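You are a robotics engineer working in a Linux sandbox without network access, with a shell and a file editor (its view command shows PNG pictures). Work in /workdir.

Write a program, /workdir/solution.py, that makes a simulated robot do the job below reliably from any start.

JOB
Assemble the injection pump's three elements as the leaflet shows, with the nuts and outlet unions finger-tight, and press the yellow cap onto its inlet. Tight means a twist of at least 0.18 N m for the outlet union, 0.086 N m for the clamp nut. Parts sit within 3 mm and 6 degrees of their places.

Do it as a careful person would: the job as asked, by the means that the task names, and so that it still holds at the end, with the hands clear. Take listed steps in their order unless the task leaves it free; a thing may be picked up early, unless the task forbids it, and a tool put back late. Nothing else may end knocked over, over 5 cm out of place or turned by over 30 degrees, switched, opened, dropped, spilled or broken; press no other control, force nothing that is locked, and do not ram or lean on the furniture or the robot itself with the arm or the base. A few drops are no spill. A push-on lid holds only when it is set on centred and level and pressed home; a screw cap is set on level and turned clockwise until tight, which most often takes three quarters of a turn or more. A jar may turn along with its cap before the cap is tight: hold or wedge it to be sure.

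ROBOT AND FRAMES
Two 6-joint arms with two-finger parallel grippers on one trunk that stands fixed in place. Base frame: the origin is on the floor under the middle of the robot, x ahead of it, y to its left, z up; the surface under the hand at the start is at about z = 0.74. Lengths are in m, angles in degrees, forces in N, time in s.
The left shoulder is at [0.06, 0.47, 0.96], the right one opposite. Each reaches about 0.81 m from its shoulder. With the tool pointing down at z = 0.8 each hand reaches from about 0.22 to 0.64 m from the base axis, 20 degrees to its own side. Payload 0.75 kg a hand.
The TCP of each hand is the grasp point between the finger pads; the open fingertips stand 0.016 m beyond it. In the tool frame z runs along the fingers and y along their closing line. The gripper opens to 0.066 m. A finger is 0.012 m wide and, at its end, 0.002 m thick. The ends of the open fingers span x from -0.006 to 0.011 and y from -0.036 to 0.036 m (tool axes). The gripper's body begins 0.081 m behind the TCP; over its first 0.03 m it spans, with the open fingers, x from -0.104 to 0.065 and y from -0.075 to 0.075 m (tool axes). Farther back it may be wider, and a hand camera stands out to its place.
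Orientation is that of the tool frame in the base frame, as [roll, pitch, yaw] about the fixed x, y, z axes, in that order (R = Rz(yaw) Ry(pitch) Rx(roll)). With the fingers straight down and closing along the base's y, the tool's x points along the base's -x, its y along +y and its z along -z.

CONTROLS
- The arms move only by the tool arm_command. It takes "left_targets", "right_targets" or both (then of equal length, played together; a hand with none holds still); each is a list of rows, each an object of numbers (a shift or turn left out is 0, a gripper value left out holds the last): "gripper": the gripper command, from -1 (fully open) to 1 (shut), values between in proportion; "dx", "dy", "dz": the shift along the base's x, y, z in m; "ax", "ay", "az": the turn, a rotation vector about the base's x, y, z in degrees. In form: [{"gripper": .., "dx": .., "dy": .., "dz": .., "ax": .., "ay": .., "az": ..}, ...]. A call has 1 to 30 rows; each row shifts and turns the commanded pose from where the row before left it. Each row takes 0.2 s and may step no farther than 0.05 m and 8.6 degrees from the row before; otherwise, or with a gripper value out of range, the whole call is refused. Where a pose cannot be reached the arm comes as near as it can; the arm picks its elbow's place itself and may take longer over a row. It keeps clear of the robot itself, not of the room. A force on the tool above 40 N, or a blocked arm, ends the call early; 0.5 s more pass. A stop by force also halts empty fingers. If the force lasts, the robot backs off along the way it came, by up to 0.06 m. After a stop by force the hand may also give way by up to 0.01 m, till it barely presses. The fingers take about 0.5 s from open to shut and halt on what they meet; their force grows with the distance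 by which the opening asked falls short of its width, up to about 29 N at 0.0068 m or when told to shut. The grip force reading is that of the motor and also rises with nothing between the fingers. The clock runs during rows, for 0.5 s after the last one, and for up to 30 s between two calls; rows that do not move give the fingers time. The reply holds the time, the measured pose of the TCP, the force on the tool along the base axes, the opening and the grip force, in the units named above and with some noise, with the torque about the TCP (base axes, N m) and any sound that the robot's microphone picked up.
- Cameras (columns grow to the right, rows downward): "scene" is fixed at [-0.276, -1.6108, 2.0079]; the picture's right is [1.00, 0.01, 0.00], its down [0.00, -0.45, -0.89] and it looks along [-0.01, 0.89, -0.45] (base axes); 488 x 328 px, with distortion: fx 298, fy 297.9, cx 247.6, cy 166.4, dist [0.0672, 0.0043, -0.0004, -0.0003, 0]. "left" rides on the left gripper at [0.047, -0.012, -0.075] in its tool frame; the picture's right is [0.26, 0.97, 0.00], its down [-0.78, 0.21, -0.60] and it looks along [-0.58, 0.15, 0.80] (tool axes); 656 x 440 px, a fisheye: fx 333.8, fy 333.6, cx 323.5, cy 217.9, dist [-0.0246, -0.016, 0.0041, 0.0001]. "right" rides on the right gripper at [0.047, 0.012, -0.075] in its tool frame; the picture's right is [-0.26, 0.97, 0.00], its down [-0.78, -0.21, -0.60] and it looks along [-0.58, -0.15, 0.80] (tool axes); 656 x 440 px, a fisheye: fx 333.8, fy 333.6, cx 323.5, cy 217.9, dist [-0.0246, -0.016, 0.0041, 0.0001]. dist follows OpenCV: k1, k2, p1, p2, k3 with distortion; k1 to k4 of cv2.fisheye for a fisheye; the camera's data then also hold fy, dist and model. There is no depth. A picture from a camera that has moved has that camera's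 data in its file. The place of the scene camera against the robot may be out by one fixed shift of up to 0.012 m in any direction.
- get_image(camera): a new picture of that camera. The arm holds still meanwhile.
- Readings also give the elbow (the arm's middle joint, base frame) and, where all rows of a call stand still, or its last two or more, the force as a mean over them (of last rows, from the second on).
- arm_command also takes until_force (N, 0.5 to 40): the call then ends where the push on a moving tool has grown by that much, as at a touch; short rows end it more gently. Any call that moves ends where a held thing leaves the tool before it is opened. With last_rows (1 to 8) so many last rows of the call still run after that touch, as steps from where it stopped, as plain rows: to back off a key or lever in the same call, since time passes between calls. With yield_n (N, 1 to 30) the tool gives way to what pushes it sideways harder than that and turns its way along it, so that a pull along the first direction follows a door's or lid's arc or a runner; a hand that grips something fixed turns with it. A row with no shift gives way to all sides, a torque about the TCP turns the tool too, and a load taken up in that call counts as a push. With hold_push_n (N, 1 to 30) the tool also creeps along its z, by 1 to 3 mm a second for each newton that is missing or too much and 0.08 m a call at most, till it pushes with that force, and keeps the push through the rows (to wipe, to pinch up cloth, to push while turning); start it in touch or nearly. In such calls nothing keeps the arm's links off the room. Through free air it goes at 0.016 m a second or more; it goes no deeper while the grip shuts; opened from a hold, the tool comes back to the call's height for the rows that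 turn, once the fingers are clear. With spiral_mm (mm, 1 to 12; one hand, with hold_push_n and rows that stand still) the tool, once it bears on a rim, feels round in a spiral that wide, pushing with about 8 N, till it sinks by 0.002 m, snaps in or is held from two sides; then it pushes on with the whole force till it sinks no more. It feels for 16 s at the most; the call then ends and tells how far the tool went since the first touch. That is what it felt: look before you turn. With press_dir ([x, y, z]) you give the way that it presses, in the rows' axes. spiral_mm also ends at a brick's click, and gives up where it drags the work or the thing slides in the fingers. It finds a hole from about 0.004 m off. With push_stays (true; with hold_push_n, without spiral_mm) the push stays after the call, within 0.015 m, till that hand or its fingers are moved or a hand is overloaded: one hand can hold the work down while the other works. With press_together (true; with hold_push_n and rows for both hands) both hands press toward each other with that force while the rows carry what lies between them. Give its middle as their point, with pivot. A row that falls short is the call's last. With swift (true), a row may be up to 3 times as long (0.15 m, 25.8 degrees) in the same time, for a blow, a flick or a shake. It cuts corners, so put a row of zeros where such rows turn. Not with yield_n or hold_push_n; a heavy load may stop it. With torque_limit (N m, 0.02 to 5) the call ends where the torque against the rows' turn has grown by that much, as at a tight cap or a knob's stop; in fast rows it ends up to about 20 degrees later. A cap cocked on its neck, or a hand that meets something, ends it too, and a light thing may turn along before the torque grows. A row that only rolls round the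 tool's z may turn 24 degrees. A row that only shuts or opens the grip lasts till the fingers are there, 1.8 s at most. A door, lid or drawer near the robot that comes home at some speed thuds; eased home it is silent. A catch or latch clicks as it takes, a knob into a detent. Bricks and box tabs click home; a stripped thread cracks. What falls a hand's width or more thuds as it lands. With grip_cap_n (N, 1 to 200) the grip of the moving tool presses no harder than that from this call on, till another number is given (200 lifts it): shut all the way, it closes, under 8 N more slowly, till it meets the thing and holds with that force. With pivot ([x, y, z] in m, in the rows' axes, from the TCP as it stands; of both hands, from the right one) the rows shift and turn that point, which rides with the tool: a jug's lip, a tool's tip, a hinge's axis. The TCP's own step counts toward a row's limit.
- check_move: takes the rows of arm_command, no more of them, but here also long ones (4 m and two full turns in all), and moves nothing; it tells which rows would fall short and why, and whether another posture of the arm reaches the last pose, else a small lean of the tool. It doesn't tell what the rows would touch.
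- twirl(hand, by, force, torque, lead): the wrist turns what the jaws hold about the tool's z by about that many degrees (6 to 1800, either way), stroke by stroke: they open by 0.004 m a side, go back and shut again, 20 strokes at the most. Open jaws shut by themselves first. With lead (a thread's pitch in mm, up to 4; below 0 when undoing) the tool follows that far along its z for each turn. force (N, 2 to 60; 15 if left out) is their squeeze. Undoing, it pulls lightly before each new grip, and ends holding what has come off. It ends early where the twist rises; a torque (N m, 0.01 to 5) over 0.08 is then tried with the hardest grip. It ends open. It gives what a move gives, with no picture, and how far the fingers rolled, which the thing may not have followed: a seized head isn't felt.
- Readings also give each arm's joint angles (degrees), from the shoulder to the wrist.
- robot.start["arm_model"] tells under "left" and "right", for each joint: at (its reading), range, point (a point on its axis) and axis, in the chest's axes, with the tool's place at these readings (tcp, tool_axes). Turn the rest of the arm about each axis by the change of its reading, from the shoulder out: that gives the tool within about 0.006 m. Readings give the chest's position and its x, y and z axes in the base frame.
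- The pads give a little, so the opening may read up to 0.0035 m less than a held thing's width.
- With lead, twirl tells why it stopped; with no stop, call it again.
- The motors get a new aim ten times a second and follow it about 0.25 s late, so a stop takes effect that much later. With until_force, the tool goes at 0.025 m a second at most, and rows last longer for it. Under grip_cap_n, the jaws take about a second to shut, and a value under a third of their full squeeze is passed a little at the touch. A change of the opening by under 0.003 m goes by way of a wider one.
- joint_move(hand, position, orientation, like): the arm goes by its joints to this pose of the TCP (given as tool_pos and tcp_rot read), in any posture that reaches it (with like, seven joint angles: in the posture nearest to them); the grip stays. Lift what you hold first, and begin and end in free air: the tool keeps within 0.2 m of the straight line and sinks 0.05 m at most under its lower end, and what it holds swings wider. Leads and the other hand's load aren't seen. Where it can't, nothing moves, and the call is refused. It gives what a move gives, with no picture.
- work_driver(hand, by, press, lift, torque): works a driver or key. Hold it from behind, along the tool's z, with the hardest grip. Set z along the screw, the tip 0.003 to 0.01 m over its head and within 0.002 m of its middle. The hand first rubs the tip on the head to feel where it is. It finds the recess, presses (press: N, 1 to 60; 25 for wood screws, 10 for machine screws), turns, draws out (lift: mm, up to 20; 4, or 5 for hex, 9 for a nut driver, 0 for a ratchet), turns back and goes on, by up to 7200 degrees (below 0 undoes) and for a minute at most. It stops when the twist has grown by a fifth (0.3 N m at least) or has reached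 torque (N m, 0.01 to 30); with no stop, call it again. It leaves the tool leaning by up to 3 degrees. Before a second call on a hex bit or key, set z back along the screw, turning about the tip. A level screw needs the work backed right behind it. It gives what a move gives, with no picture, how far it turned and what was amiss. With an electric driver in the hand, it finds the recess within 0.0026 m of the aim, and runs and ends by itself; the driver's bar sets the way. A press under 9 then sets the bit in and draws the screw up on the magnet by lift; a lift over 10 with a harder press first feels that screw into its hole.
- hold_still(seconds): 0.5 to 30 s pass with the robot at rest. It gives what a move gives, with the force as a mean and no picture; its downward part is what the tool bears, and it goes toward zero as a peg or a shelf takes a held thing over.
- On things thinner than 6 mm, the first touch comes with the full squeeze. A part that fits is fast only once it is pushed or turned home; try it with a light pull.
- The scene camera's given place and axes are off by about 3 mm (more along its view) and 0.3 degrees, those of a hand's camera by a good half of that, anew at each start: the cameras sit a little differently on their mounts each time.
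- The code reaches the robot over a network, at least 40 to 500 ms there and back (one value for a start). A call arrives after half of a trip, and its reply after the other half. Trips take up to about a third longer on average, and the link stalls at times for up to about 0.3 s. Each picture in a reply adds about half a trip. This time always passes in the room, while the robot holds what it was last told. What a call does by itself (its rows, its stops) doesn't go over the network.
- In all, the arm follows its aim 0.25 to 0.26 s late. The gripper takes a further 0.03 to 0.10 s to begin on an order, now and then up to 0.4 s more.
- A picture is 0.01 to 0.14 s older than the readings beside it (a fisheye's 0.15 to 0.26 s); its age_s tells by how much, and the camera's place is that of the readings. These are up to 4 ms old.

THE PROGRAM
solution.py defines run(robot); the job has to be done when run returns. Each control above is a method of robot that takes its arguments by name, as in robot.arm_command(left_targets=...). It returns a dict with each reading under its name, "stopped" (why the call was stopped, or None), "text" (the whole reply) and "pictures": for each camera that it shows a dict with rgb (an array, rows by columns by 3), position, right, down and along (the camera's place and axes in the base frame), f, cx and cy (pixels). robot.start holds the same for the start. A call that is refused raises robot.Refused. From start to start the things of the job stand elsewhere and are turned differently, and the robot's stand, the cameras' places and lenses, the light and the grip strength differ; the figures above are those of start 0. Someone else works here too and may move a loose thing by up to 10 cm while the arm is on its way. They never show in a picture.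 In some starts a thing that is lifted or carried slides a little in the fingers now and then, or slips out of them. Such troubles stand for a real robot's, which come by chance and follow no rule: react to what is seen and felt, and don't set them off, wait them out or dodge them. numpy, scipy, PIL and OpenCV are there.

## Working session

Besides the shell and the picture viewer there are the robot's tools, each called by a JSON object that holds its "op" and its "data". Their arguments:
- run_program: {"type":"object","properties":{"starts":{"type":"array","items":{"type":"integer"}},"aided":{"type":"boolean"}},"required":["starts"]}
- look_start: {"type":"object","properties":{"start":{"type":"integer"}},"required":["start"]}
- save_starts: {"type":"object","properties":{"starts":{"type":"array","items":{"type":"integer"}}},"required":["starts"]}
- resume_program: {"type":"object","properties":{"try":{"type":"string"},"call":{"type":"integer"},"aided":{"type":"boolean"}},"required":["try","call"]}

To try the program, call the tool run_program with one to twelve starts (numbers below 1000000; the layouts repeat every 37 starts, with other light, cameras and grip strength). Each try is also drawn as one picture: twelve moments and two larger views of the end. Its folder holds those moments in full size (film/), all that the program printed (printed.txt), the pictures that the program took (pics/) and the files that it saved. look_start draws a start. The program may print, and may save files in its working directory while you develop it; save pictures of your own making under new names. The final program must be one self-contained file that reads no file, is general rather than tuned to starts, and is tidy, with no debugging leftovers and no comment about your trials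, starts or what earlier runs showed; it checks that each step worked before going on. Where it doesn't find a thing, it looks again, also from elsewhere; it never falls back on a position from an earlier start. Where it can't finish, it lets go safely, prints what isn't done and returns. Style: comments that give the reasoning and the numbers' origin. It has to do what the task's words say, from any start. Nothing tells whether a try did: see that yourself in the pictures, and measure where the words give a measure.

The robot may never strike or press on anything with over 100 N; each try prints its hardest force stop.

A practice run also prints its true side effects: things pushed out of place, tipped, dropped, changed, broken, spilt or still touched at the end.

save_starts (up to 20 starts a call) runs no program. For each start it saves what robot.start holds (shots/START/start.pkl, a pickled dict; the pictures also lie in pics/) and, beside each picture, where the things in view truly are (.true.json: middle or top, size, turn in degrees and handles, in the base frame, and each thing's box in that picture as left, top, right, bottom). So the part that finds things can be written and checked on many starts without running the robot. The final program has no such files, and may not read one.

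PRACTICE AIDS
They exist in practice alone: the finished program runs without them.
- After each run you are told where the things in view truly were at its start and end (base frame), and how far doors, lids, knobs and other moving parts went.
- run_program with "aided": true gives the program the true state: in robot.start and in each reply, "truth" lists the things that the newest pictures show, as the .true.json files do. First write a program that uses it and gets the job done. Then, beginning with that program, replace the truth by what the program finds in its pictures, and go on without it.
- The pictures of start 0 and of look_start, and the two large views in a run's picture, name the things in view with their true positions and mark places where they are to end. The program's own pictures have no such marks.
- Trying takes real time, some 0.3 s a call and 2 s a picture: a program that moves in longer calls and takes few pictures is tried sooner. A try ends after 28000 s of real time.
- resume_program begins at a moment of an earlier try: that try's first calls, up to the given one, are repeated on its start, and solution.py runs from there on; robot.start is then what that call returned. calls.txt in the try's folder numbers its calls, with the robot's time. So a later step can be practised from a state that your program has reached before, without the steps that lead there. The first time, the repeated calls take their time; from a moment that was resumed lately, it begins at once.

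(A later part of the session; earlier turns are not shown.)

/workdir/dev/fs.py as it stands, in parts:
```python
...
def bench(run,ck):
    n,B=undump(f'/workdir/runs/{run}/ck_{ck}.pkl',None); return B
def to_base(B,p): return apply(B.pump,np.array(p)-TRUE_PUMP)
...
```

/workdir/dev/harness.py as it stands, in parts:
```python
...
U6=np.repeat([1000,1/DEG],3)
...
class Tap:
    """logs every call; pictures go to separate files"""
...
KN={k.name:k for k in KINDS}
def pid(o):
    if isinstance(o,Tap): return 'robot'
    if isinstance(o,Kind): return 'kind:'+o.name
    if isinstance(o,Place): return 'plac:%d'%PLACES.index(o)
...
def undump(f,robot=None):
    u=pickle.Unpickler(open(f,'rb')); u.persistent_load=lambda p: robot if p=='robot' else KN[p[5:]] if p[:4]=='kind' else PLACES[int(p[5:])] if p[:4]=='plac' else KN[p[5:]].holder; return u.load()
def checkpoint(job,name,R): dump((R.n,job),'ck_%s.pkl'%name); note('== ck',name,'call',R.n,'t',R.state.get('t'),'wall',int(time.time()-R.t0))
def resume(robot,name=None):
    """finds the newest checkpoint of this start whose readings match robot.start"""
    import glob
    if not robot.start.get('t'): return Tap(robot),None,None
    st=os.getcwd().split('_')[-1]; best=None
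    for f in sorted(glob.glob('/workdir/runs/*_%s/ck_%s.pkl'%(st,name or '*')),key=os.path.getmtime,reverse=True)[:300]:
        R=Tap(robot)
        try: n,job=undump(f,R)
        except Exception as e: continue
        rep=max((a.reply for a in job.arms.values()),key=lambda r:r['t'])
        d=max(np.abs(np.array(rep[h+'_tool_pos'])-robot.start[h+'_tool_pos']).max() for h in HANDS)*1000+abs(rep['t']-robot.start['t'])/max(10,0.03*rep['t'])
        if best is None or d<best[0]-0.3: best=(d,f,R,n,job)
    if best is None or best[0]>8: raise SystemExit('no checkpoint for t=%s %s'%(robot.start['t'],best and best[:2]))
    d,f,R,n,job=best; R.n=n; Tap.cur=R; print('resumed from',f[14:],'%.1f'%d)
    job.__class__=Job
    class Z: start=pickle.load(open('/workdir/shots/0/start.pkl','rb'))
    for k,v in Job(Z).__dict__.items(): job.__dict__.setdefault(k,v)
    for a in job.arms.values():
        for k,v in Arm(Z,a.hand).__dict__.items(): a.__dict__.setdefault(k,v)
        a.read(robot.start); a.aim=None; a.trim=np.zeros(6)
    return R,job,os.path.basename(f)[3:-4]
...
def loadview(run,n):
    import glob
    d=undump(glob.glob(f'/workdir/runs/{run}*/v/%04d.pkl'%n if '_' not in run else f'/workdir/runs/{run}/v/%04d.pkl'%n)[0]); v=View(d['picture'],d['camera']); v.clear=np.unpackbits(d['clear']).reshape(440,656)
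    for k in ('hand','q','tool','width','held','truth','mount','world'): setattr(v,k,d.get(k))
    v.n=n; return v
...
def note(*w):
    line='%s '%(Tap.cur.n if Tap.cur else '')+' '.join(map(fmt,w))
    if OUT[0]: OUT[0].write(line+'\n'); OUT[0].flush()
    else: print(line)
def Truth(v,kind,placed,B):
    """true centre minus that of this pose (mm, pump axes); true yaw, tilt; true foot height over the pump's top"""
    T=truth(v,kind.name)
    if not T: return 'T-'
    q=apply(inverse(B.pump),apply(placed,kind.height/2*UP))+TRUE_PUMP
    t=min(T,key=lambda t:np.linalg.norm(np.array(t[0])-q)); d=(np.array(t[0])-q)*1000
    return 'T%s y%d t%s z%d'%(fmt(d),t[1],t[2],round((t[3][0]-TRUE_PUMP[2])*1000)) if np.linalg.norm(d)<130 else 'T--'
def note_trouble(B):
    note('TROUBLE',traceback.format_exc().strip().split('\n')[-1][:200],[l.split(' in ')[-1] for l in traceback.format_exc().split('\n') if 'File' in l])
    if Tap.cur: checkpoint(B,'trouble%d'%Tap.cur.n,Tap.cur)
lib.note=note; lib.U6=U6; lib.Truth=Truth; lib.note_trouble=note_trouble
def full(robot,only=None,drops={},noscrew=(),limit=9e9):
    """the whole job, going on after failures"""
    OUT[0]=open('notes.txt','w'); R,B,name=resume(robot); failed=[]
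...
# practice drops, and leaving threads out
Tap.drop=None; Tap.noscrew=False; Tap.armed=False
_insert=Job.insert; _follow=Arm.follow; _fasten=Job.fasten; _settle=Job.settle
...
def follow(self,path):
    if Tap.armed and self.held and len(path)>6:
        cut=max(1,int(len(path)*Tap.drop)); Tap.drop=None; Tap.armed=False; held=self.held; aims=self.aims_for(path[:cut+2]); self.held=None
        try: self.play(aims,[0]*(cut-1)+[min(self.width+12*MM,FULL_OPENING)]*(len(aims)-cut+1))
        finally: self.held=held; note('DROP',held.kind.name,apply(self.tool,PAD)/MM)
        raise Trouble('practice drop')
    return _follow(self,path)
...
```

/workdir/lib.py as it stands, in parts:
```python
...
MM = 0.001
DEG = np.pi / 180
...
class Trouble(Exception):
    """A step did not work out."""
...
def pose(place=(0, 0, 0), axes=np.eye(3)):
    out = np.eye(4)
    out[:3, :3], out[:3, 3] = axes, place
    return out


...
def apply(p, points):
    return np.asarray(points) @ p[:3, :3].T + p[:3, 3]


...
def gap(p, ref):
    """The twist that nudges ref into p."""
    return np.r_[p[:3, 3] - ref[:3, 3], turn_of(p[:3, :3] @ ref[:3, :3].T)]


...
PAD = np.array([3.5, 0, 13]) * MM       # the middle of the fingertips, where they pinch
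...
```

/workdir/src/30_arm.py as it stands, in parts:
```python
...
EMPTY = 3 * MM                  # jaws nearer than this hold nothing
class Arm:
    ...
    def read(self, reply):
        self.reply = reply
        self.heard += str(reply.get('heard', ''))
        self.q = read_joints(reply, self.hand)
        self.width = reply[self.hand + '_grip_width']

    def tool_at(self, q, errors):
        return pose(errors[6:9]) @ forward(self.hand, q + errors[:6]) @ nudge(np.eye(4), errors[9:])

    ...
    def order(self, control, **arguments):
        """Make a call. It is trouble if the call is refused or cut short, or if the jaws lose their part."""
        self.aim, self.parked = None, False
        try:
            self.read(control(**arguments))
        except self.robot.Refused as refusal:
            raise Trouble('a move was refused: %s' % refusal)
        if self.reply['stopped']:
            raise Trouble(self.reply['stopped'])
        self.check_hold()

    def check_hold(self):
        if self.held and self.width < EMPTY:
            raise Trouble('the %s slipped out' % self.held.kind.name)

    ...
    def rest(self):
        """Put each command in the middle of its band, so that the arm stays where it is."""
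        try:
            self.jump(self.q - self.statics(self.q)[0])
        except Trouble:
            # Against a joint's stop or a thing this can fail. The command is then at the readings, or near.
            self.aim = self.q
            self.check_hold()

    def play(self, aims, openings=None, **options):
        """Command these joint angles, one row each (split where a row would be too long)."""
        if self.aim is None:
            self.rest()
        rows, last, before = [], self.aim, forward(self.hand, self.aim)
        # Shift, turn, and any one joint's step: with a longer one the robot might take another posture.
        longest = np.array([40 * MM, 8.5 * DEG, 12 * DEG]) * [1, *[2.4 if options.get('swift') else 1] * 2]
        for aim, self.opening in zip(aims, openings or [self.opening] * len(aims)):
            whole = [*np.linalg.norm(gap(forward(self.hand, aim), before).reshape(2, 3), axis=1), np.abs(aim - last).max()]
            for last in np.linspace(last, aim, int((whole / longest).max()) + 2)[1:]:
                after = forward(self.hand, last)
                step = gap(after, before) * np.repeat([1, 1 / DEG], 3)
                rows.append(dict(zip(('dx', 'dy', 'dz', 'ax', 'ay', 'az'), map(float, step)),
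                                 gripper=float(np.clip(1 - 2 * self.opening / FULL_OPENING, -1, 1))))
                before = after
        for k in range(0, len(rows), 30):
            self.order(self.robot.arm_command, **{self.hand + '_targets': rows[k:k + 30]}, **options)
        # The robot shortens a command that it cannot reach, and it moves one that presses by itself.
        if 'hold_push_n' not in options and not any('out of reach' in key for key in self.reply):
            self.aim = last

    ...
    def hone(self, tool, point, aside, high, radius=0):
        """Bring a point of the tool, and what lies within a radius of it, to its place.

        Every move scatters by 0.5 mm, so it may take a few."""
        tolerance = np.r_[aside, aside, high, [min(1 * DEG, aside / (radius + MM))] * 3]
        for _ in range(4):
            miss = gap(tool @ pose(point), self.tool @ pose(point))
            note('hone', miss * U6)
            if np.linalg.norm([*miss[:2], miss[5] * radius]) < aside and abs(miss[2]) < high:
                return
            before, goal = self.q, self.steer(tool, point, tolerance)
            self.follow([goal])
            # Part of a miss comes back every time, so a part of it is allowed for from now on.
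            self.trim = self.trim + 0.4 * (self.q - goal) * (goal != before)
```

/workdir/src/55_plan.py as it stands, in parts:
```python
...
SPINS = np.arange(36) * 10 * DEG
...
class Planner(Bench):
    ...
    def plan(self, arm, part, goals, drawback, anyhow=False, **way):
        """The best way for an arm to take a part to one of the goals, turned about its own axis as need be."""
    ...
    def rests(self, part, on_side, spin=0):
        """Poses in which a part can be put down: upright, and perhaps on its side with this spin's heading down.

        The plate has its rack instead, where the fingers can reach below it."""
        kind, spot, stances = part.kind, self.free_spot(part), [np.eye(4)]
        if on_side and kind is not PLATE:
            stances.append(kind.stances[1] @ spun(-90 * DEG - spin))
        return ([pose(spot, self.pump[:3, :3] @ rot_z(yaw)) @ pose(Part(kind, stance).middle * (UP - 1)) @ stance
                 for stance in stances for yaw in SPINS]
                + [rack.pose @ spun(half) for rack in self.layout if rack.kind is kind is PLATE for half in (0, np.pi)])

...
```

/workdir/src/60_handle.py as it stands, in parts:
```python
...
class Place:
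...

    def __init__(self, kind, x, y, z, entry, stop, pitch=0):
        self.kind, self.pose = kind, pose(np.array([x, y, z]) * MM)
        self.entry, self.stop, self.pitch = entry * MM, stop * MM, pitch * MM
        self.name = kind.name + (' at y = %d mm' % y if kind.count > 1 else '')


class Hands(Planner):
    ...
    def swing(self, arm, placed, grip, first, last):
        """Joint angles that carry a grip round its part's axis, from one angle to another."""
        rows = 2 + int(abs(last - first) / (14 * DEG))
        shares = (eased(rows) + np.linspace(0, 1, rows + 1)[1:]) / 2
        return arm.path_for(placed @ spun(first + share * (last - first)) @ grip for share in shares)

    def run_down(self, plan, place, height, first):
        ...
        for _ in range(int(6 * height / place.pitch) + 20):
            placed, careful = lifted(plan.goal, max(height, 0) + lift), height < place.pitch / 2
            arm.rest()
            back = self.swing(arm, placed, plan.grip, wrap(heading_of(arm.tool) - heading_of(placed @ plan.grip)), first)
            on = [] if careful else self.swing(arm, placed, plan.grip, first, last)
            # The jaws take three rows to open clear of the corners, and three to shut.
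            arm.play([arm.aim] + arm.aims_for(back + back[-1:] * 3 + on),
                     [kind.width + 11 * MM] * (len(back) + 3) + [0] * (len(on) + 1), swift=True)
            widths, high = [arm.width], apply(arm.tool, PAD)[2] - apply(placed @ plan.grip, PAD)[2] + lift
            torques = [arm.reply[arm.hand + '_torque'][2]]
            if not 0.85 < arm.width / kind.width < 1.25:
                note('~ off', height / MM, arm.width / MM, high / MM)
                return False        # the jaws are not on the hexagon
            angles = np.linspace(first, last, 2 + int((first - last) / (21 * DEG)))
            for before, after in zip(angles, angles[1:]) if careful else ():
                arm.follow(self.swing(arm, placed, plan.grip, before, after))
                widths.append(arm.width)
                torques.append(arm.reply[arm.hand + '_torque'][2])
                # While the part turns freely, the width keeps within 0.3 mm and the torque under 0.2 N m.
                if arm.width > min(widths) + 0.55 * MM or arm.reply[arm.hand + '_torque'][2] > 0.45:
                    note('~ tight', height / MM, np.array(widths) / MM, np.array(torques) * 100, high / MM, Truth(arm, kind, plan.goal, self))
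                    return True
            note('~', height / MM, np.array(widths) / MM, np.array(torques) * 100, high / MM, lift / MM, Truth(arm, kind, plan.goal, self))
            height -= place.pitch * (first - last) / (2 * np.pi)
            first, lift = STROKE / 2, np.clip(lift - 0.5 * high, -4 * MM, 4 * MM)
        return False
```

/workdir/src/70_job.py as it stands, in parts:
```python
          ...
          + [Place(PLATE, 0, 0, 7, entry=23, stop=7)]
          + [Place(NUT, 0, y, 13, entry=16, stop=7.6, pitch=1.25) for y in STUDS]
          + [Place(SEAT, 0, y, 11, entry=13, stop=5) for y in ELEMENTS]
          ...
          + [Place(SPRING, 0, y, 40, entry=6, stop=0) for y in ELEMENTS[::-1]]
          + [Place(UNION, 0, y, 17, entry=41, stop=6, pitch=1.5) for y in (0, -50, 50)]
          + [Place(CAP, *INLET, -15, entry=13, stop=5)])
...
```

```bash
cd /workdir; python3 - <<'EOF'
def sub(p,a,b,n=1):
    s=open(p).read(); assert s.count(a)==n,(p,a,s.count(a)); open(p,'w').write(s.replace(a,b))
sub('src/30_arm.py',"""        if self.reply['stopped']:
            raise Trouble(self.reply['stopped'])
""","""        # Jaws that slide off a tight nut end the call too, which is no trouble.
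        if self.reply['stopped'] and 'left the tool' not in self.reply['stopped']:
            raise Trouble(self.reply['stopped'])
""")
sub('src/30_arm.py',"""        if self.held and self.width < EMPTY:
""","""        if self.held and (self.width < EMPTY or self.reply['stopped']):
""")
sub('src/30_arm.py',"""            self.aim = self.q
            self.check_hold()
""","""            self.aim = self.q
            self.check_hold()
""")
sub('src/30_arm.py',"""        if self.held and (self.width < EMPTY or self.reply['stopped']):
""","""        if self.held and (self.width < EMPTY or 'left the tool' in str(self.reply['stopped'])):
""")
sub('src/30_arm.py',"""        if 'hold_push_n' not in options and not any('out of reach' in key for key in self.reply):
""","""        if not ('hold_push_n' in options or self.reply['stopped'] or any('out of reach' in key for key in self.reply)):
""")
sub('src/30_arm.py',"""        for _ in range(4):
            miss = gap(tool @ pose(point), self.tool @ pose(point))
            note('hone', miss * U6)
""","""        for again in range(4):
            miss = gap(tool @ pose(point), self.tool @ pose(point))
            note('hone', miss * U6)
            if again and np.linalg.norm(miss[:3]) > 4.5 * MM:
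                raise Trouble('the hand has met something')
""")
s=open('src/60_handle.py').read()
i=s.index("            widths, high = [arm.width]"); j=s.index("            height -= place.pitch")
s=s[:i]+'''            width, high = arm.width, apply(arm.tool, PAD)[2] - apply(placed @ plan.grip, PAD)[2] + lift
            note('~', height / MM, arm.width / MM, arm.reply[arm.hand + '_torque'][2], high / MM, lift / MM, Truth(arm, kind, plan.goal, self))
            if not 0.85 < width / kind.width < 1.25:
                return False        # the jaws are not on the hexagon
            angles = np.linspace(first, last, 2 + int((first - last) / (21 * DEG)))
            for before, after in zip(angles, angles[1:]) if careful else ():
                arm.follow(self.swing(arm, placed, plan.grip, before, after))
                torque = arm.reply[arm.hand + '_torque'][2]
                note('   ~', arm.width / MM, torque)
                # While the part turns freely, the width keeps within 0.3 mm and friction reads as under 0.2 N m.
                if arm.width > width + 0.45 * MM or torque > 0.2 + 1.2 * place.twist:
                    return True
                if arm.width < 0.85 * kind.width:
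                    break
                width = min(width, arm.width)
'''+s[j:]
s=s.replace("entry, stop, pitch=0):","entry, stop, pitch=0, twist=0):").replace("""        self.entry, self.stop, self.pitch = entry * MM, stop * MM, pitch * MM
""","""        self.entry, self.stop, self.pitch, self.twist = entry * MM, stop * MM, pitch * MM, twist
""").replace("""    stop: the height at which it is let go, or at which its thread takes.\"\"\"""","""    stop: the height at which it is let go, or at which its thread takes.
    twist: the torque in N m that counts as tight.\"\"\"""")
open('src/60_handle.py','w').write(s)
sub('src/70_job.py',"pitch=1.25)","pitch=1.25, twist=0.086)")
sub('src/70_job.py',"pitch=1.5)","pitch=1.5, twist=0.18)")
sub('src/55_plan.py',"for stance in stances for yaw in SPINS]","for stance in stances for yaw in SPINS[::2]]")
sub('dev/harness.py',"""    if Tap.cur: checkpoint(B,'trouble%d'%Tap.cur.n,Tap.cur)
""","""    if Tap.cur: checkpoint(B,'trouble%d'%Tap.cur.n,Tap.cur)
    if Tap.quick and 'was found' in traceback.format_exc().strip().split('\\n')[-1]: raise RuntimeError('given up')
""")
sub('dev/harness.py',"Tap.drop=None; Tap.noscrew=False;","Tap.quick=False; Tap.drop=None; Tap.noscrew=False;")
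sub('dev/harness.py',"""    if Tap.armed and self.held and len(path)>6:
""","""    if Tap.armed and self.held and len(path)>6 and Tap.drop>1: Tap.drop-=1
    elif Tap.armed and self.held and len(path)>6:
""")
sub('dev/harness.py',"""def pid(o):
""","""def pid(o):
    if isinstance(o,View) and hasattr(o,'n'): return 'view:%s:%d'%(getattr(o,'run',os.path.basename(os.getcwd())),o.n)
""")
sub('dev/harness.py',"""lambda p: robot if p=='robot' else ""","""lambda p: robot if p=='robot' else firstview(p) if p[:4]=='view' else """)
sub('dev/harness.py',"""def checkpoint(""","""def firstview(p):
    _,run,n=p.split(':'); v=loadview(run,int(n)); v.run=run; v.stale=True; return v
def refresh(B):
    for v in B.first_views:
        a=B.arms[v.hand]; v.camera=a.tool_at(v.q,a.errors)@a.mount
def checkpoint(""")
sub('dev/harness.py',"    job.__class__=Job\n","    job.__class__=Job; refresh(job)\n")
sub('dev/fs.py',"None); return B","None); hasattr(B,'first_views') and refresh(B); return B")
EOF
python3 build.py; sed -n '/def order/,/def jump/p' src/30_arm.py; cd dev; timeout 500 python3 mock.py 3
cat > ../solution.py <<'EOF'
import sys; sys.path[:0]=['/workdir','/workdir/dev']
from harness import *
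def run(robot):
    n=int(os.getcwd().split('start')[-1]); rs=np.random.RandomState(n); Tap.quick=True
    shares=[0.03,rs.uniform(0.2,0.9),rs.uniform(0.2,1.8)]; rs.shuffle(shares)
    idx=[0,2,15] if n%2 else [1,15,16]
    full(robot,only=[0,1,2,15,16],drops=dict(zip(idx,shares)),noscrew=(15,16,17),limit=1800)
EOF
```

```text
    def order(self, control, **arguments):
        """Make a call. It is trouble if the call is refused or cut short, or if the jaws lose their part."""
        self.aim, self.parked = None, False
        try:
            self.read(control(**arguments))
        except self.robot.Refused as refusal:
            raise Trouble('a move was refused: %s' % refusal)
        # Jaws that slide off a tight nut end the call too, which is no trouble.
        if self.reply['stopped'] and 'left the tool' not in self.reply['stopped']:
            raise Trouble(self.reply['stopped'])
        self.check_hold()

    def check_hold(self):
        if self.held and (self.width < EMPTY or 'left the tool' in str(self.reply['stopped'])):
            raise Trouble('the %s slipped out' % self.held.kind.name)

    def jump(self, aim):

# 3 [] lbar:9.8/45 | lbar:10.9/35 | lbar:11.2/25 | rpla:2.2/50 | rnut:9.1/35 | rnut:12.5/10 lnut:11.5/20 | lsea:9.6/45 | lsea:10.3/35 | lsea:11.2/25 | lval:6.9/40 | lval:8.2/30 | lval:9.3/25 | rspr:6.3/55 | rspr:9.7/50 | rspr:10.1/40 | luni:5.3/35 | runi:9.4/40 | runi:12.7/15 luni:10.3/25 | lcap:13.0/15 | calls 704 69s
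```

{"op": "run_program", "data": {"starts": [13,14,15,16,17,18,19,38,39,40,41,42], "aided": true}}

```text
start 13: the program ran to its end; ended at 1058 s after 426 calls; force stops 0; side effects: none; picture: runs/040_start13/film.png
truly, at the start (base frame, m): flanged barrel middle [0.65, 0.363, 0.776], turned -90.0 degrees; valve seat middle [0.549, 0.338, 0.751], turned -68.0 degrees; delivery valve middle [0.495, 0.353, 0.759], turned -90.0 degrees; delivery spring middle [0.499, -0.22, 0.755], turned -82.0 degrees; flanged barrel middle [0.65, 0.305, 0.776], turned -90.0 degrees; valve seat middle [0.534, 0.278, 0.751], turned -113.0 degrees; delivery valve middle [0.495, 0.295, 0.759], turned -90.0 degrees; delivery spring middle [0.491, -0.258, 0.755], turned -79.0 degrees; flanged barrel middle [0.65, 0.247, 0.776], turned -90.0 degrees; valve seat middle [0.575, 0.235, 0.751], turned -93.0 degrees; delivery valve middle [0.495, 0.237, 0.759], turned -90.0 degrees; delivery spring middle [0.49, -0.3, 0.755], turned -90.0 degrees; clamp plate middle [0.65, -0.28, 0.759], turned -90.0 degrees; outlet union middle [0.549, -0.213, 0.769], turned -70.0 degrees; outlet union middle [0.592, -0.278, 0.769], turned -80.0 degrees; outlet union middle [0.594, -0.341, 0.769], turned -78.0 degrees
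truly, at the end (base frame, m): flanged barrel middle [0.565, 0.08, 0.858], turned 89.0 degrees; delivery spring middle [0.499, -0.22, 0.755], turned -82.0 degrees; flanged barrel middle [0.565, -0.02, 0.858], turned -90.0 degrees; valve seat middle [0.534, 0.278, 0.751], turned -113.0 degrees; delivery spring middle [0.491, -0.258, 0.755], turned -79.0 degrees; flanged barrel middle [0.565, 0.03, 0.858], turned -90.0 degrees; valve seat middle [0.575, 0.235, 0.751], turned -93.0 degrees; delivery valve middle [0.495, 0.237, 0.759], turned -90.0 degrees; delivery spring middle [0.49, -0.3, 0.755], turned -90.0 degrees; clamp plate middle [0.65, -0.28, 0.759], turned -90.0 degrees; outlet union middle [0.565, -0.02, 0.915], turned -20.0 degrees; outlet union middle [0.565, 0.03, 0.915], turned -80.0 degrees; clamp nut middle [0.518, -0.364, 0.746], turned -62.0 degrees; clamp nut middle [0.677, -0.411, 0.746], turned -107.0 degrees
barrel at y = -50 mm: practice drop
barrel at y = 0 mm: the hand has met something
barrel at y = 50 mm: practice drop
barrel at y = 50 mm: the barrel slipped out
barrel at y = 50 mm: the hand has met something
outlet union at y = 0 mm: practice drop
built 5
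wall 1766 (robot 1166) cpu 194 calls 426 pics 76

start 14: the program ran to its end; ended at 763 s after 348 calls; force stops 0; side effects: none; picture: runs/040_start14/film.png
truly, at the start (base frame, m): flanged barrel middle [0.65, 0.363, 0.776], turned -90.0 degrees; valve seat middle [0.455, 0.325, 0.751], turned -52.0 degrees; delivery valve middle [0.495, 0.353, 0.759], turned -90.0 degrees; delivery spring middle [0.497, -0.22, 0.755], turned -78.0 degrees; flanged barrel middle [0.65, 0.305, 0.776], turned -90.0 degrees; valve seat middle [0.534, 0.317, 0.751], turned -63.0 degrees; delivery valve middle [0.495, 0.295, 0.759], turned -90.0 degrees; delivery spring middle [0.489, -0.261, 0.755], turned -89.0 degrees; flanged barrel middle [0.65, 0.247, 0.776], turned -90.0 degrees; delivery valve middle [0.495, 0.237, 0.759], turned -90.0 degrees; delivery spring middle [0.491, -0.318, 0.755], turned -89.0 degrees; clamp plate middle [0.65, -0.28, 0.759], turned -90.0 degrees; outlet union middle [0.553, -0.201, 0.769], turned -85.0 degrees; outlet union middle [0.564, -0.276, 0.769], turned -103.0 degrees; outlet union middle [0.578, -0.331, 0.769], turned -95.0 degrees; clamp nut middle [0.538, -0.435, 0.746], turned -96.0 degrees
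truly, at the end (base frame, m): flanged barrel middle [0.565, -0.02, 0.858], turned -90.0 degrees; delivery spring middle [0.497, -0.22, 0.755], turned -78.0 degrees; flanged barrel middle [0.565, 0.03, 0.858], turned -90.0 degrees; valve seat middle [0.534, 0.317, 0.751], turned -63.0 degrees; delivery spring middle [0.489, -0.261, 0.755], turned -89.0 degrees; flanged barrel middle [0.565, 0.08, 0.858], turned 90.0 degrees; valve seat middle [0.693, 0.12, 0.751], turned -125.0 degrees; delivery valve middle [0.495, 0.237, 0.759], turned -90.0 degrees; delivery spring middle [0.491, -0.318, 0.755], turned -89.0 degrees; clamp plate middle [0.65, -0.28, 0.759], turned -90.0 degrees; outlet union middle [0.565, -0.02, 0.915], turned -139.0 degrees; outlet union middle [0.583, -0.333, 0.753], turned 171.0 degrees; outlet union middle [0.565, 0.03, 0.915], turned -80.0 degrees; clamp nut middle [0.538, -0.435, 0.746], turned -96.0 degrees; clamp nut middle [0.442, -0.301, 0.746], turned -58.0 degrees
barrel at y = 0 mm: practice drop
barrel at y = 0 mm: the hand has met something
outlet union at y = 0 mm: practice drop
outlet union at y = -50 mm: practice drop
built 5
wall 1368 (robot 893) cpu 135 calls 348 pics 64

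start 15: the program ran to its end; ended at 724 s after 336 calls; force stops 0; side effects: none; picture: runs/040_start15/film.png
truly, at the start (base frame, m): flanged barrel middle [0.65, 0.363, 0.776], turned -90.0 degrees; valve seat middle [0.59, 0.364, 0.751], turned -93.0 degrees; delivery spring middle [0.495, -0.192, 0.755], turned -90.0 degrees; flanged barrel middle [0.65, 0.305, 0.776], turned -90.0 degrees; valve seat middle [0.45, 0.284, 0.751], turned -90.0 degrees; delivery valve middle [0.495, 0.295, 0.759], turned -90.0 degrees; delivery spring middle [0.489, -0.223, 0.755], turned -94.0 degrees; flanged barrel middle [0.65, 0.247, 0.776], turned -90.0 degrees; delivery valve middle [0.495, 0.237, 0.759], turned -90.0 degrees; delivery spring middle [0.487, -0.316, 0.755], turned -94.0 degrees; clamp plate middle [0.65, -0.28, 0.759], turned -90.0 degrees; outlet union middle [0.568, -0.188, 0.769], turned -85.0 degrees; outlet union middle [0.597, -0.277, 0.769], turned -83.0 degrees; outlet union middle [0.538, -0.342, 0.769], turned -92.0 degrees; clamp nut middle [0.414, -0.365, 0.746], turned -67.0 degrees; dust cap middle [0.434, 0.391, 0.748], turned -123.0 degrees
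truly, at the end (base frame, m): flanged barrel middle [0.565, 0.08, 0.858], turned 89.0 degrees; valve seat middle [0.59, 0.364, 0.751], turned -93.0 degrees; delivery spring middle [0.495, -0.192, 0.755], turned -90.0 degrees; flanged barrel middle [0.565, -0.02, 0.858], turned -90.0 degrees; delivery spring middle [0.489, -0.223, 0.755], turned -94.0 degrees; flanged barrel middle [0.565, 0.03, 0.858], turned -89.0 degrees; delivery valve middle [0.495, 0.237, 0.759], turned -90.0 degrees; delivery spring middle [0.487, -0.316, 0.755], turned -94.0 degrees; clamp plate middle [0.65, -0.28, 0.759], turned -90.0 degrees; outlet union middle [0.568, -0.188, 0.769], turned -85.0 degrees; outlet union middle [0.565, -0.02, 0.915], turned -20.0 degrees; outlet union middle [0.565, 0.03, 0.915], turned -80.0 degrees; clamp nut middle [0.414, -0.365, 0.746], turned -67.0 degrees; clamp nut middle [0.597, -0.369, 0.746], turned -127.0 degrees
barrel at y = -50 mm: practice drop
barrel at y = 50 mm: practice drop
outlet union at y = 0 mm: practice drop
built 5
wall 1390 (robot 849) cpu 139 calls 336 pics 62

start 16: the program ran to its end; ended at 1058 s after 453 calls; force stops 0; side effects: none; picture: runs/040_start16/film.png
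truly, at the start (base frame, m): flanged barrel middle [0.65, 0.363, 0.776], turned -90.0 degrees; valve seat middle [0.585, 0.347, 0.751], turned -86.0 degrees; delivery valve middle [0.495, 0.353, 0.759], turned -90.0 degrees; delivery spring middle [0.501, -0.183, 0.755], turned -94.0 degrees; flanged barrel middle [0.65, 0.305, 0.776], turned -90.0 degrees; valve seat middle [0.539, 0.325, 0.751], turned -88.0 degrees; delivery valve middle [0.495, 0.295, 0.759], turned -90.0 degrees; flanged barrel middle [0.65, 0.247, 0.776], turned -90.0 degrees; valve seat middle [0.442, 0.121, 0.751], turned -93.0 degrees; delivery valve middle [0.495, 0.237, 0.759], turned -90.0 degrees; delivery spring middle [0.493, -0.286, 0.755], turned -103.0 degrees; clamp plate middle [0.65, -0.28, 0.759], turned -90.0 degrees; outlet union middle [0.599, -0.198, 0.769], turned -89.0 degrees; outlet union middle [0.552, -0.212, 0.769], turned -94.0 degrees; outlet union middle [0.442, -0.259, 0.769], turned -112.0 degrees; clamp nut middle [0.383, -0.397, 0.746], turned -81.0 degrees
truly, at the end (base frame, m): flanged barrel middle [0.711, 0.406, 0.755], turned 174.0 degrees; valve seat middle [0.585, 0.347, 0.751], turned -86.0 degrees; delivery spring middle [0.501, -0.183, 0.755], turned -94.0 degrees; flanged barrel middle [0.364, 0.026, 0.755], turned -89.0 degrees; valve seat middle [0.539, 0.325, 0.751], turned -88.0 degrees; delivery valve middle [0.495, 0.295, 0.759], turned -90.0 degrees; delivery spring middle [0.504, -0.254, 0.755], turned -89.0 degrees; flanged barrel middle [0.565, -0.02, 0.858], turned -90.0 degrees; valve seat middle [0.442, 0.121, 0.751], turned -93.0 degrees; delivery valve middle [0.495, 0.237, 0.759], turned -90.0 degrees; delivery spring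 middle [0.493, -0.286, 0.755], turned -103.0 degrees; clamp plate middle [0.65, -0.28, 0.759], turned -90.0 degrees; outlet union middle [0.599, -0.198, 0.769], turned -89.0 degrees; outlet union middle [0.565, -0.02, 0.915], turned -140.0 degrees; outlet union middle [0.443, -0.275, 0.753], turned 173.0 degrees; clamp nut middle [0.383, -0.397, 0.746], turned -81.0 degrees
barrel at y = -50 mm: the barrel slipped out
barrel at y = -50 mm: the barrel slipped out
barrel at y = 0 mm: practice drop
barrel at y = 0 mm: the hand has met something
barrel at y = 0 mm: the barrel slipped out
barrel at y = 0 mm: the hand has met something
barrel at y = 0 mm: the hand has met something
barrel at y = 0 mm: the hand has met something
FAILED barrel at y = 0 mm Trouble('the barrel at y = 0 mm could not be fitted')
barrel at y = 50 mm: the hand has met something
barrel at y = 50 mm: the hand has met something
barrel at y = 50 mm: the hand has met something
FAILED barrel at y = 50 mm Trouble('the barrel at y = 50 mm could not be fitted')
outlet union at y = -50 mm: practice drop
built 2
wall 1858 (robot 1054) cpu 370 calls 453 pics 100

start 17: the program ran to its end; ended at 588 s after 251 calls; force stops 0; side effects: none; picture: runs/040_start17/film.png
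truly, at the start (base frame, m): flanged barrel middle [0.65, 0.363, 0.776], turned -90.0 degrees; valve seat middle [0.57, 0.336, 0.751], turned -103.0 degrees; delivery valve middle [0.495, 0.353, 0.759], turned -90.0 degrees; delivery spring middle [0.497, -0.205, 0.755], turned -86.0 degrees; flanged barrel middle [0.65, 0.305, 0.776], turned -90.0 degrees; valve seat middle [0.506, 0.2, 0.751], turned -115.0 degrees; delivery valve middle [0.495, 0.295, 0.759], turned -90.0 degrees; delivery spring middle [0.495, -0.25, 0.755], turned -90.0 degrees; flanged barrel middle [0.65, 0.247, 0.776], turned -90.0 degrees; valve seat middle [0.448, 0.163, 0.751], turned -73.0 degrees; delivery valve middle [0.495, 0.237, 0.759], turned -90.0 degrees; delivery spring middle [0.489, -0.319, 0.755], turned -84.0 degrees; clamp plate middle [0.65, -0.28, 0.759], turned -90.0 degrees; outlet union middle [0.596, -0.181, 0.769], turned -90.0 degrees; outlet union middle [0.453, -0.16, 0.769], turned -64.0 degrees; outlet union middle [0.587, -0.254, 0.769], turned -99.0 degrees
truly, at the end (base frame, m): flanged barrel middle [0.565, 0.03, 0.858], turned -89.0 degrees; valve seat middle [0.57, 0.336, 0.751], turned -103.0 degrees; delivery valve middle [0.495, 0.353, 0.759], turned -90.0 degrees; flanged barrel middle [0.728, 0.149, 0.755], turned -151.0 degrees; valve seat middle [0.506, 0.2, 0.751], turned -115.0 degrees; flanged barrel middle [0.565, -0.02, 0.858], turned -90.0 degrees; valve seat middle [0.448, 0.163, 0.751], turned -73.0 degrees; delivery valve middle [0.495, 0.237, 0.759], turned -90.0 degrees; clamp plate middle [0.65, -0.28, 0.759], turned -90.0 degrees; outlet union middle [0.596, -0.181, 0.769], turned -90.0 degrees; outlet union middle [0.565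, 0.03, 0.915], turned -71.0 degrees; outlet union middle [0.565, -0.02, 0.915], turned -140.0 degrees; clamp nut middle [0.41, -0.303, 0.746], turned -129.0 degrees; dust cap middle [0.642, 0.427, 0.748], turned -71.0 degrees
barrel at y = -50 mm: practice drop
barrel at y = 50 mm: practice drop
barrel at y = 50 mm: no barrel can be gripped
barrel at y = 50 mm: no barrel can be gripped
barrel at y = 50 mm: no barrel can be gripped
FAILED barrel at y = 50 mm Trouble('the barrel at y = 50 mm could not be fitted')
outlet union at y = 0 mm: the hand has met something
outlet union at y = 0 mm: practice drop
built 4
wall 1014 (robot 670) cpu 173 calls 251 pics 49

start 18: the program ran to its end; ended at 767 s after 346 calls; force stops 0; side effects: none; picture: runs/040_start18/film.png
truly, at the start (base frame, m): flanged barrel middle [0.65, 0.363, 0.776], turned -90.0 degrees; delivery spring middle [0.49, -0.201, 0.755], turned -75.0 degrees; flanged barrel middle [0.65, 0.305, 0.776], turned -90.0 degrees; valve seat middle [0.53, 0.236, 0.751], turned -106.0 degrees; delivery valve middle [0.495, 0.295, 0.759], turned -90.0 degrees; delivery spring middle [0.496, -0.231, 0.755], turned -92.0 degrees; flanged barrel middle [0.65, 0.247, 0.776], turned -90.0 degrees; valve seat middle [0.461, 0.197, 0.751], turned -94.0 degrees; delivery valve middle [0.495, 0.237, 0.759], turned -90.0 degrees; delivery spring middle [0.499, -0.27, 0.755], turned -68.0 degrees; clamp plate middle [0.65, -0.28, 0.759], turned -90.0 degrees; outlet union middle [0.586, -0.208, 0.769], turned -60.0 degrees; outlet union middle [0.664, -0.137, 0.769], turned -100.0 degrees; outlet union middle [0.574, -0.346, 0.769], turned -99.0 degrees; clamp nut middle [0.522, -0.427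, 0.746], turned -86.0 degrees; clamp nut middle [0.479, -0.399, 0.746], turned -108.0 degrees
truly, at the end (base frame, m): flanged barrel middle [0.565, -0.02, 0.858], turned -89.0 degrees; delivery spring middle [0.49, -0.201, 0.755], turned -75.0 degrees; flanged barrel middle [0.565, 0.03, 0.858], turned -90.0 degrees; valve seat middle [0.53, 0.236, 0.751], turned -106.0 degrees; delivery spring middle [0.496, -0.231, 0.755], turned -92.0 degrees; flanged barrel middle [0.565, 0.08, 0.858], turned -91.0 degrees; valve seat middle [0.461, 0.197, 0.751], turned -94.0 degrees; delivery valve middle [0.495, 0.237, 0.759], turned -90.0 degrees; delivery spring middle [0.499, -0.27, 0.755], turned -68.0 degrees; clamp plate middle [0.65, -0.28, 0.759], turned -90.0 degrees; outlet union middle [0.394, 0.099, 0.753], turned 97.0 degrees; outlet union middle [0.565, -0.02, 0.915], turned 101.0 degrees; outlet union middle [0.565, 0.03, 0.915], turned -129.0 degrees; clamp nut middle [0.522, -0.427, 0.746], turned -86.0 degrees; clamp nut middle [0.479, -0.399, 0.746], turned -108.0 degrees
barrel at y = 0 mm: practice drop
outlet union at y = 0 mm: practice drop
outlet union at y = -50 mm: practice drop
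built 5
wall 1279 (robot 920) cpu 186 calls 346 pics 65

start 19: the program ran to its end; ended at 820 s after 381 calls; force stops 0; side effects: none; picture: runs/040_start19/film.png
truly, at the start (base frame, m): flanged barrel middle [0.65, 0.363, 0.776], turned -90.0 degrees; valve seat middle [0.514, 0.397, 0.751], turned -116.0 degrees; delivery valve middle [0.495, 0.353, 0.759], turned -90.0 degrees; delivery spring middle [0.5, -0.215, 0.755], turned -104.0 degrees; flanged barrel middle [0.65, 0.305, 0.776], turned -90.0 degrees; valve seat middle [0.447, 0.285, 0.751], turned -121.0 degrees; delivery valve middle [0.495, 0.295, 0.759], turned -90.0 degrees; delivery spring middle [0.499, -0.258, 0.755], turned -96.0 degrees; flanged barrel middle [0.65, 0.247, 0.776], turned -90.0 degrees; valve seat middle [0.531, 0.203, 0.751], turned -70.0 degrees; delivery valve middle [0.495, 0.237, 0.759], turned -90.0 degrees; clamp plate middle [0.65, -0.28, 0.759], turned -90.0 degrees; outlet union middle [0.446, -0.093, 0.769], turned -63.0 degrees; outlet union middle [0.566, -0.189, 0.769], turned -64.0 degrees; outlet union middle [0.582, -0.247, 0.769], turned -114.0 degrees; clamp nut middle [0.44, -0.291, 0.746], turned -55.0 degrees
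truly, at the end (base frame, m): flanged barrel middle [0.565, -0.02, 0.858], turned -91.0 degrees; flanged barrel middle [0.565, 0.03, 0.858], turned -90.0 degrees; flanged barrel middle [0.45, -0.091, 0.755], turned 178.0 degrees; valve seat middle [0.531, 0.203, 0.751], turned -70.0 degrees; delivery valve middle [0.495, 0.237, 0.759], turned -90.0 degrees; clamp plate middle [0.65, -0.28, 0.759], turned -90.0 degrees; outlet union middle [0.372, -0.109, 0.753], turned 146.0 degrees; outlet union middle [0.565, 0.03, 0.915], turned -20.0 degrees; outlet union middle [0.582, -0.247, 0.769], turned -114.0 degrees; clamp nut middle [0.44, -0.291, 0.746], turned -55.0 degrees; dust cap middle [0.452, 0.425, 0.748], turned -92.0 degrees
barrel at y = -50 mm: practice drop
barrel at y = 50 mm: no barrel was found
FAILED barrel at y = 50 mm RuntimeError('given up')
outlet union at y = 0 mm: the outlet union is no longer where it was
outlet union at y = 0 mm: practice drop
built 3
wall 1864 (robot 918) cpu 411 calls 381 pics 95

start 38: the program ran to its end; ended at 861 s after 330 calls; force stops 0; side effects: none; picture: runs/040_start38/film.png
truly, at the start (base frame, m): flanged barrel middle [0.65, 0.363, 0.776], turned -90.0 degrees; valve seat middle [0.551, 0.361, 0.751], turned -93.0 degrees; delivery spring middle [0.488, -0.183, 0.755], turned -84.0 degrees; flanged barrel middle [0.65, 0.305, 0.776], turned -90.0 degrees; valve seat middle [0.443, 0.211, 0.751], turned -110.0 degrees; delivery valve middle [0.495, 0.295, 0.759], turned -90.0 degrees; delivery spring middle [0.503, -0.245, 0.755], turned -83.0 degrees; flanged barrel middle [0.65, 0.247, 0.776], turned -90.0 degrees; valve seat middle [0.564, 0.237, 0.751], turned -118.0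 degrees; delivery valve middle [0.495, 0.237, 0.759], turned -90.0 degrees; delivery spring middle [0.491, -0.3, 0.755], turned -83.0 degrees; clamp plate middle [0.65, -0.28, 0.759], turned -90.0 degrees; outlet union middle [0.582, -0.195, 0.769], turned -71.0 degrees; outlet union middle [0.594, -0.276, 0.769], turned -83.0 degrees; outlet union middle [0.569, -0.329, 0.769], turned -93.0 degrees; clamp nut middle [0.514, -0.401, 0.746], turned -89.0 degrees
truly, at the end (base frame, m): flanged barrel middle [0.565, -0.02, 0.858], turned -90.0 degrees; delivery spring middle [0.488, -0.183, 0.755], turned -84.0 degrees; valve seat middle [0.443, 0.211, 0.751], turned -110.0 degrees; delivery spring middle [0.503, -0.245, 0.755], turned -83.0 degrees; flanged barrel middle [0.565, 0.03, 0.858], turned -90.0 degrees; valve seat middle [0.564, 0.237, 0.751], turned -118.0 degrees; delivery valve middle [0.495, 0.237, 0.759], turned -90.0 degrees; delivery spring middle [0.491, -0.3, 0.755], turned -83.0 degrees; clamp plate middle [0.65, -0.28, 0.759], turned -90.0 degrees; outlet union middle [0.565, 0.03, 0.915], turned -79.0 degrees; outlet union middle [0.548, -0.271, 0.753], turned -115.0 degrees; outlet union middle [0.565, -0.02, 0.915], turned -20.0 degrees; clamp nut middle [0.514, -0.401, 0.746], turned -89.0 degrees; clamp nut middle [0.523, -0.356, 0.746], turned -68.0 degrees
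barrel at y = 0 mm: practice drop
barrel at y = 50 mm: no barrel can be gripped
barrel at y = 50 mm: no barrel can be gripped
barrel at y = 50 mm: no barrel can be gripped
FAILED barrel at y = 50 mm Trouble('the barrel at y = 50 mm could not be fitted')
outlet union at y = 0 mm: practice drop
outlet union at y = -50 mm: the outlet union slipped out
outlet union at y = -50 mm: practice drop
built 4
wall 1301 (robot 886) cpu 238 calls 330 pics 68

start 39: the program ran to its end; ended at 826 s after 351 calls; force stops 0; side effects: none; picture: runs/040_start39/film.png
truly, at the start (base frame, m): flanged barrel middle [0.65, 0.363, 0.776], turned -90.0 degrees; valve seat middle [0.581, 0.358, 0.751], turned -121.0 degrees; delivery valve middle [0.495, 0.353, 0.759], turned -90.0 degrees; delivery spring middle [0.487, -0.206, 0.755], turned -89.0 degrees; flanged barrel middle [0.65, 0.305, 0.776], turned -90.0 degrees; valve seat middle [0.687, 0.175, 0.751], turned -67.0 degrees; delivery valve middle [0.495, 0.295, 0.759], turned -90.0 degrees; delivery spring middle [0.501, -0.259, 0.755], turned -94.0 degrees; flanged barrel middle [0.65, 0.247, 0.776], turned -90.0 degrees; valve seat middle [0.545, 0.208, 0.751], turned -97.0 degrees; delivery valve middle [0.495, 0.237, 0.759], turned -90.0 degrees; delivery spring middle [0.492, -0.296, 0.755], turned -97.0 degrees; clamp plate middle [0.65, -0.28, 0.759], turned -90.0 degrees; outlet union middle [0.443, -0.076, 0.769], turned -74.0 degrees; outlet union middle [0.595, -0.205, 0.769], turned -71.0 degrees; outlet union middle [0.465, -0.359, 0.769], turned -87.0 degrees
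truly, at the end (base frame, m): flanged barrel middle [0.565, 0.08, 0.858], turned 90.0 degrees; delivery spring middle [0.487, -0.206, 0.755], turned -89.0 degrees; flanged barrel middle [0.565, -0.02, 0.858], turned -90.0 degrees; valve seat middle [0.687, 0.175, 0.751], turned -67.0 degrees; delivery spring middle [0.501, -0.259, 0.755], turned -94.0 degrees; flanged barrel middle [0.565, 0.03, 0.858], turned -90.0 degrees; valve seat middle [0.545, 0.208, 0.751], turned -97.0 degrees; delivery valve middle [0.495, 0.237, 0.759], turned -90.0 degrees; delivery spring middle [0.492, -0.296, 0.755], turned -97.0 degrees; clamp plate middle [0.65, -0.28, 0.759], turned -90.0 degrees; outlet union middle [0.565, 0.03, 0.915], turned -41.0 degrees; outlet union middle [0.595, -0.205, 0.769], turned -71.0 degrees; outlet union middle [0.565, -0.02, 0.915], turned -19.0 degrees; clamp nut middle [0.47, -0.423, 0.746], turned -101.0 degrees; clamp nut middle [0.552, -0.295, 0.746], turned -115.0 degrees
barrel at y = -50 mm: practice drop
barrel at y = 0 mm: the hand has met something
barrel at y = 50 mm: practice drop
outlet union at y = 0 mm: practice drop
built 5
wall 1330 (robot 978) cpu 159 calls 351 pics 67

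start 40: the program ran to its end; ended at 676 s after 333 calls; force stops 0; side effects: none; picture: runs/040_start40/film.png
truly, at the start (base frame, m): flanged barrel middle [0.65, 0.363, 0.776], turned -90.0 degrees; valve seat middle [0.443, 0.368, 0.751], turned -72.0 degrees; delivery spring middle [0.497, -0.22, 0.755], turned -89.0 degrees; flanged barrel middle [0.65, 0.305, 0.776], turned -90.0 degrees; valve seat middle [0.547, 0.335, 0.751], turned -101.0 degrees; delivery valve middle [0.495, 0.295, 0.759], turned -90.0 degrees; delivery spring middle [0.494, -0.272, 0.755], turned -96.0 degrees; flanged barrel middle [0.65, 0.247, 0.776], turned -90.0 degrees; valve seat middle [0.559, 0.26, 0.751], turned -123.0 degrees; delivery valve middle [0.495, 0.237, 0.759], turned -90.0 degrees; clamp plate middle [0.65, -0.28, 0.759], turned -90.0 degrees; outlet union middle [0.448, -0.084, 0.769], turned -75.0 degrees; outlet union middle [0.561, -0.241, 0.769], turned -113.0 degrees; outlet union middle [0.575, -0.317, 0.769], turned -64.0 degrees; clamp nut middle [0.455, -0.359, 0.746], turned -54.0 degrees
truly, at the end (base frame, m): flanged barrel middle [0.565, 0.08, 0.858], turned 90.0 degrees; delivery spring middle [0.497, -0.22, 0.755], turned -89.0 degrees; flanged barrel middle [0.565, 0.03, 0.858], turned -90.0 degrees; delivery spring middle [0.494, -0.272, 0.755], turned -96.0 degrees; flanged barrel middle [0.565, -0.02, 0.858], turned -90.0 degrees; valve seat middle [0.559, 0.26, 0.751], turned -123.0 degrees; delivery valve middle [0.495, 0.237, 0.759], turned -79.0 degrees; delivery spring middle [0.495, -0.308, 0.755], turned -90.0 degrees; clamp plate middle [0.65, -0.28, 0.759], turned -90.0 degrees; outlet union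 middle [0.565, 0.03, 0.915], turned -40.0 degrees; outlet union middle [0.561, -0.241, 0.769], turned -113.0 degrees; outlet union middle [0.565, -0.02, 0.915], turned -80.0 degrees; clamp nut middle [0.512, -0.363, 0.746], turned -81.0 degrees; clamp nut middle [0.455, -0.359, 0.746], turned -54.0 degrees
barrel at y = -50 mm: the barrel slipped out
barrel at y = 0 mm: practice drop
outlet union at y = 0 mm: practice drop
outlet union at y = -50 mm: practice drop
built 5
wall 1259 (robot 801) cpu 158 calls 333 pics 64

start 41: the program ran to its end; ended at 720 s after 273 calls; force stops 0; side effects: none; picture: runs/040_start41/film.png
truly, at the start (base frame, m): flanged barrel middle [0.65, 0.363, 0.776], turned -90.0 degrees; valve seat middle [0.552, 0.343, 0.751], turned -76.0 degrees; delivery valve middle [0.495, 0.353, 0.759], turned -90.0 degrees; delivery spring middle [0.504, -0.183, 0.755], turned -93.0 degrees; flanged barrel middle [0.65, 0.305, 0.776], turned -90.0 degrees; valve seat middle [0.455, 0.253, 0.751], turned -83.0 degrees; delivery valve middle [0.495, 0.295, 0.759], turned -90.0 degrees; delivery spring middle [0.488, -0.221, 0.755], turned -95.0 degrees; flanged barrel middle [0.65, 0.247, 0.776], turned -90.0 degrees; valve seat middle [0.54, 0.225, 0.751], turned -79.0 degrees; delivery valve middle [0.495, 0.237, 0.759], turned -90.0 degrees; delivery spring middle [0.488, -0.258, 0.755], turned -95.0 degrees; clamp plate middle [0.65, -0.28, 0.759], turned -90.0 degrees; outlet union middle [0.585, -0.217, 0.769], turned -91.0 degrees; outlet union middle [0.585, -0.265, 0.769], turned -106.0 degrees; outlet union middle [0.547, -0.33, 0.769], turned -103.0 degrees
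truly, at the end (base frame, m): flanged barrel middle [0.777, 0.396, 0.755], turned 147.0 degrees; delivery spring middle [0.504, -0.183, 0.755], turned -93.0 degrees; flanged barrel middle [0.565, -0.02, 0.858], turned -91.0 degrees; valve seat middle [0.455, 0.253, 0.751], turned -83.0 degrees; delivery spring middle [0.488, -0.221, 0.755], turned -95.0 degrees; flanged barrel middle [0.565, 0.03, 0.858], turned -90.0 degrees; valve seat middle [0.54, 0.225, 0.751], turned -79.0 degrees; delivery valve middle [0.495, 0.237, 0.759], turned -90.0 degrees; delivery spring middle [0.488, -0.258, 0.755], turned -95.0 degrees; clamp plate middle [0.65, -0.28, 0.759], turned -90.0 degrees; outlet union middle [0.585, -0.217, 0.769], turned -91.0 degrees; outlet union middle [0.565, -0.02, 0.915], turned -140.0 degrees; outlet union middle [0.565, 0.03, 0.915], turned -19.0 degrees; clamp nut middle [0.456, -0.427, 0.746], turned -64.0 degrees; clamp nut middle [0.558, -0.38, 0.746], turned -78.0 degrees
barrel at y = -50 mm: practice drop
barrel at y = 50 mm: no barrel can be gripped
barrel at y = 50 mm: no barrel can be gripped
barrel at y = 50 mm: no barrel can be gripped
FAILED barrel at y = 50 mm Trouble('the barrel at y = 50 mm could not be fitted')
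outlet union at y = 0 mm: practice drop
built 4
wall 1314 (robot 800) cpu 164 calls 273 pics 51

start 42: the program ran to its end; ended at 753 s after 333 calls; force stops 0; side effects: none; picture: runs/040_start42/film.png
truly, at the start (base frame, m): flanged barrel middle [0.65, 0.363, 0.776], turned -90.0 degrees; valve seat middle [0.457, 0.366, 0.751], turned -77.0 degrees; delivery valve middle [0.495, 0.353, 0.759], turned -90.0 degrees; delivery spring middle [0.487, -0.209, 0.755], turned -96.0 degrees; flanged barrel middle [0.65, 0.305, 0.776], turned -90.0 degrees; valve seat middle [0.574, 0.318, 0.751], turned -70.0 degrees; delivery valve middle [0.495, 0.295, 0.759], turned -90.0 degrees; delivery spring middle [0.497, -0.259, 0.755], turned -79.0 degrees; flanged barrel middle [0.65, 0.247, 0.776], turned -90.0 degrees; valve seat middle [0.555, 0.261, 0.751], turned -52.0 degrees; delivery valve middle [0.495, 0.237, 0.759], turned -90.0 degrees; delivery spring middle [0.503, -0.298, 0.755], turned -85.0 degrees; clamp plate middle [0.65, -0.28, 0.759], turned -90.0 degrees; outlet union middle [0.449, -0.099, 0.769], turned -94.0 degrees; outlet union middle [0.554, -0.223, 0.769], turned -122.0 degrees; outlet union middle [0.579, -0.319, 0.769], turned -94.0 degrees
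truly, at the end (base frame, m): flanged barrel middle [0.565, -0.02, 0.858], turned -89.0 degrees; delivery spring middle [0.487, -0.209, 0.755], turned -96.0 degrees; flanged barrel middle [0.565, 0.03, 0.858], turned -90.0 degrees; valve seat middle [0.574, 0.318, 0.751], turned -70.0 degrees; delivery spring middle [0.497, -0.259, 0.755], turned -79.0 degrees; flanged barrel middle [0.565, 0.08, 0.858], turned -91.0 degrees; valve seat middle [0.555, 0.261, 0.751], turned -52.0 degrees; delivery valve middle [0.495, 0.237, 0.759], turned -90.0 degrees; delivery spring middle [0.459, -0.272, 0.746], turned -89.0 degrees; clamp plate middle [0.65, -0.28, 0.759], turned -90.0 degrees; outlet union middle [0.565, 0.03, 0.915], turned -100.0 degrees; outlet union middle [0.565, -0.02, 0.915], turned -140.0 degrees; outlet union middle [0.517, -0.301, 0.756], turned -112.0 degrees; clamp nut middle [0.435, -0.388, 0.746], turned -69.0 degrees; clamp nut middle [0.6, -0.435, 0.746], turned -101.0 degrees
barrel at y = 0 mm: practice drop
outlet union at y = 0 mm: practice drop
outlet union at y = 0 mm: the hand has met something
outlet union at y = -50 mm: practice drop
built 5
wall 1316 (robot 893) cpu 145 calls 333 pics 64
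```

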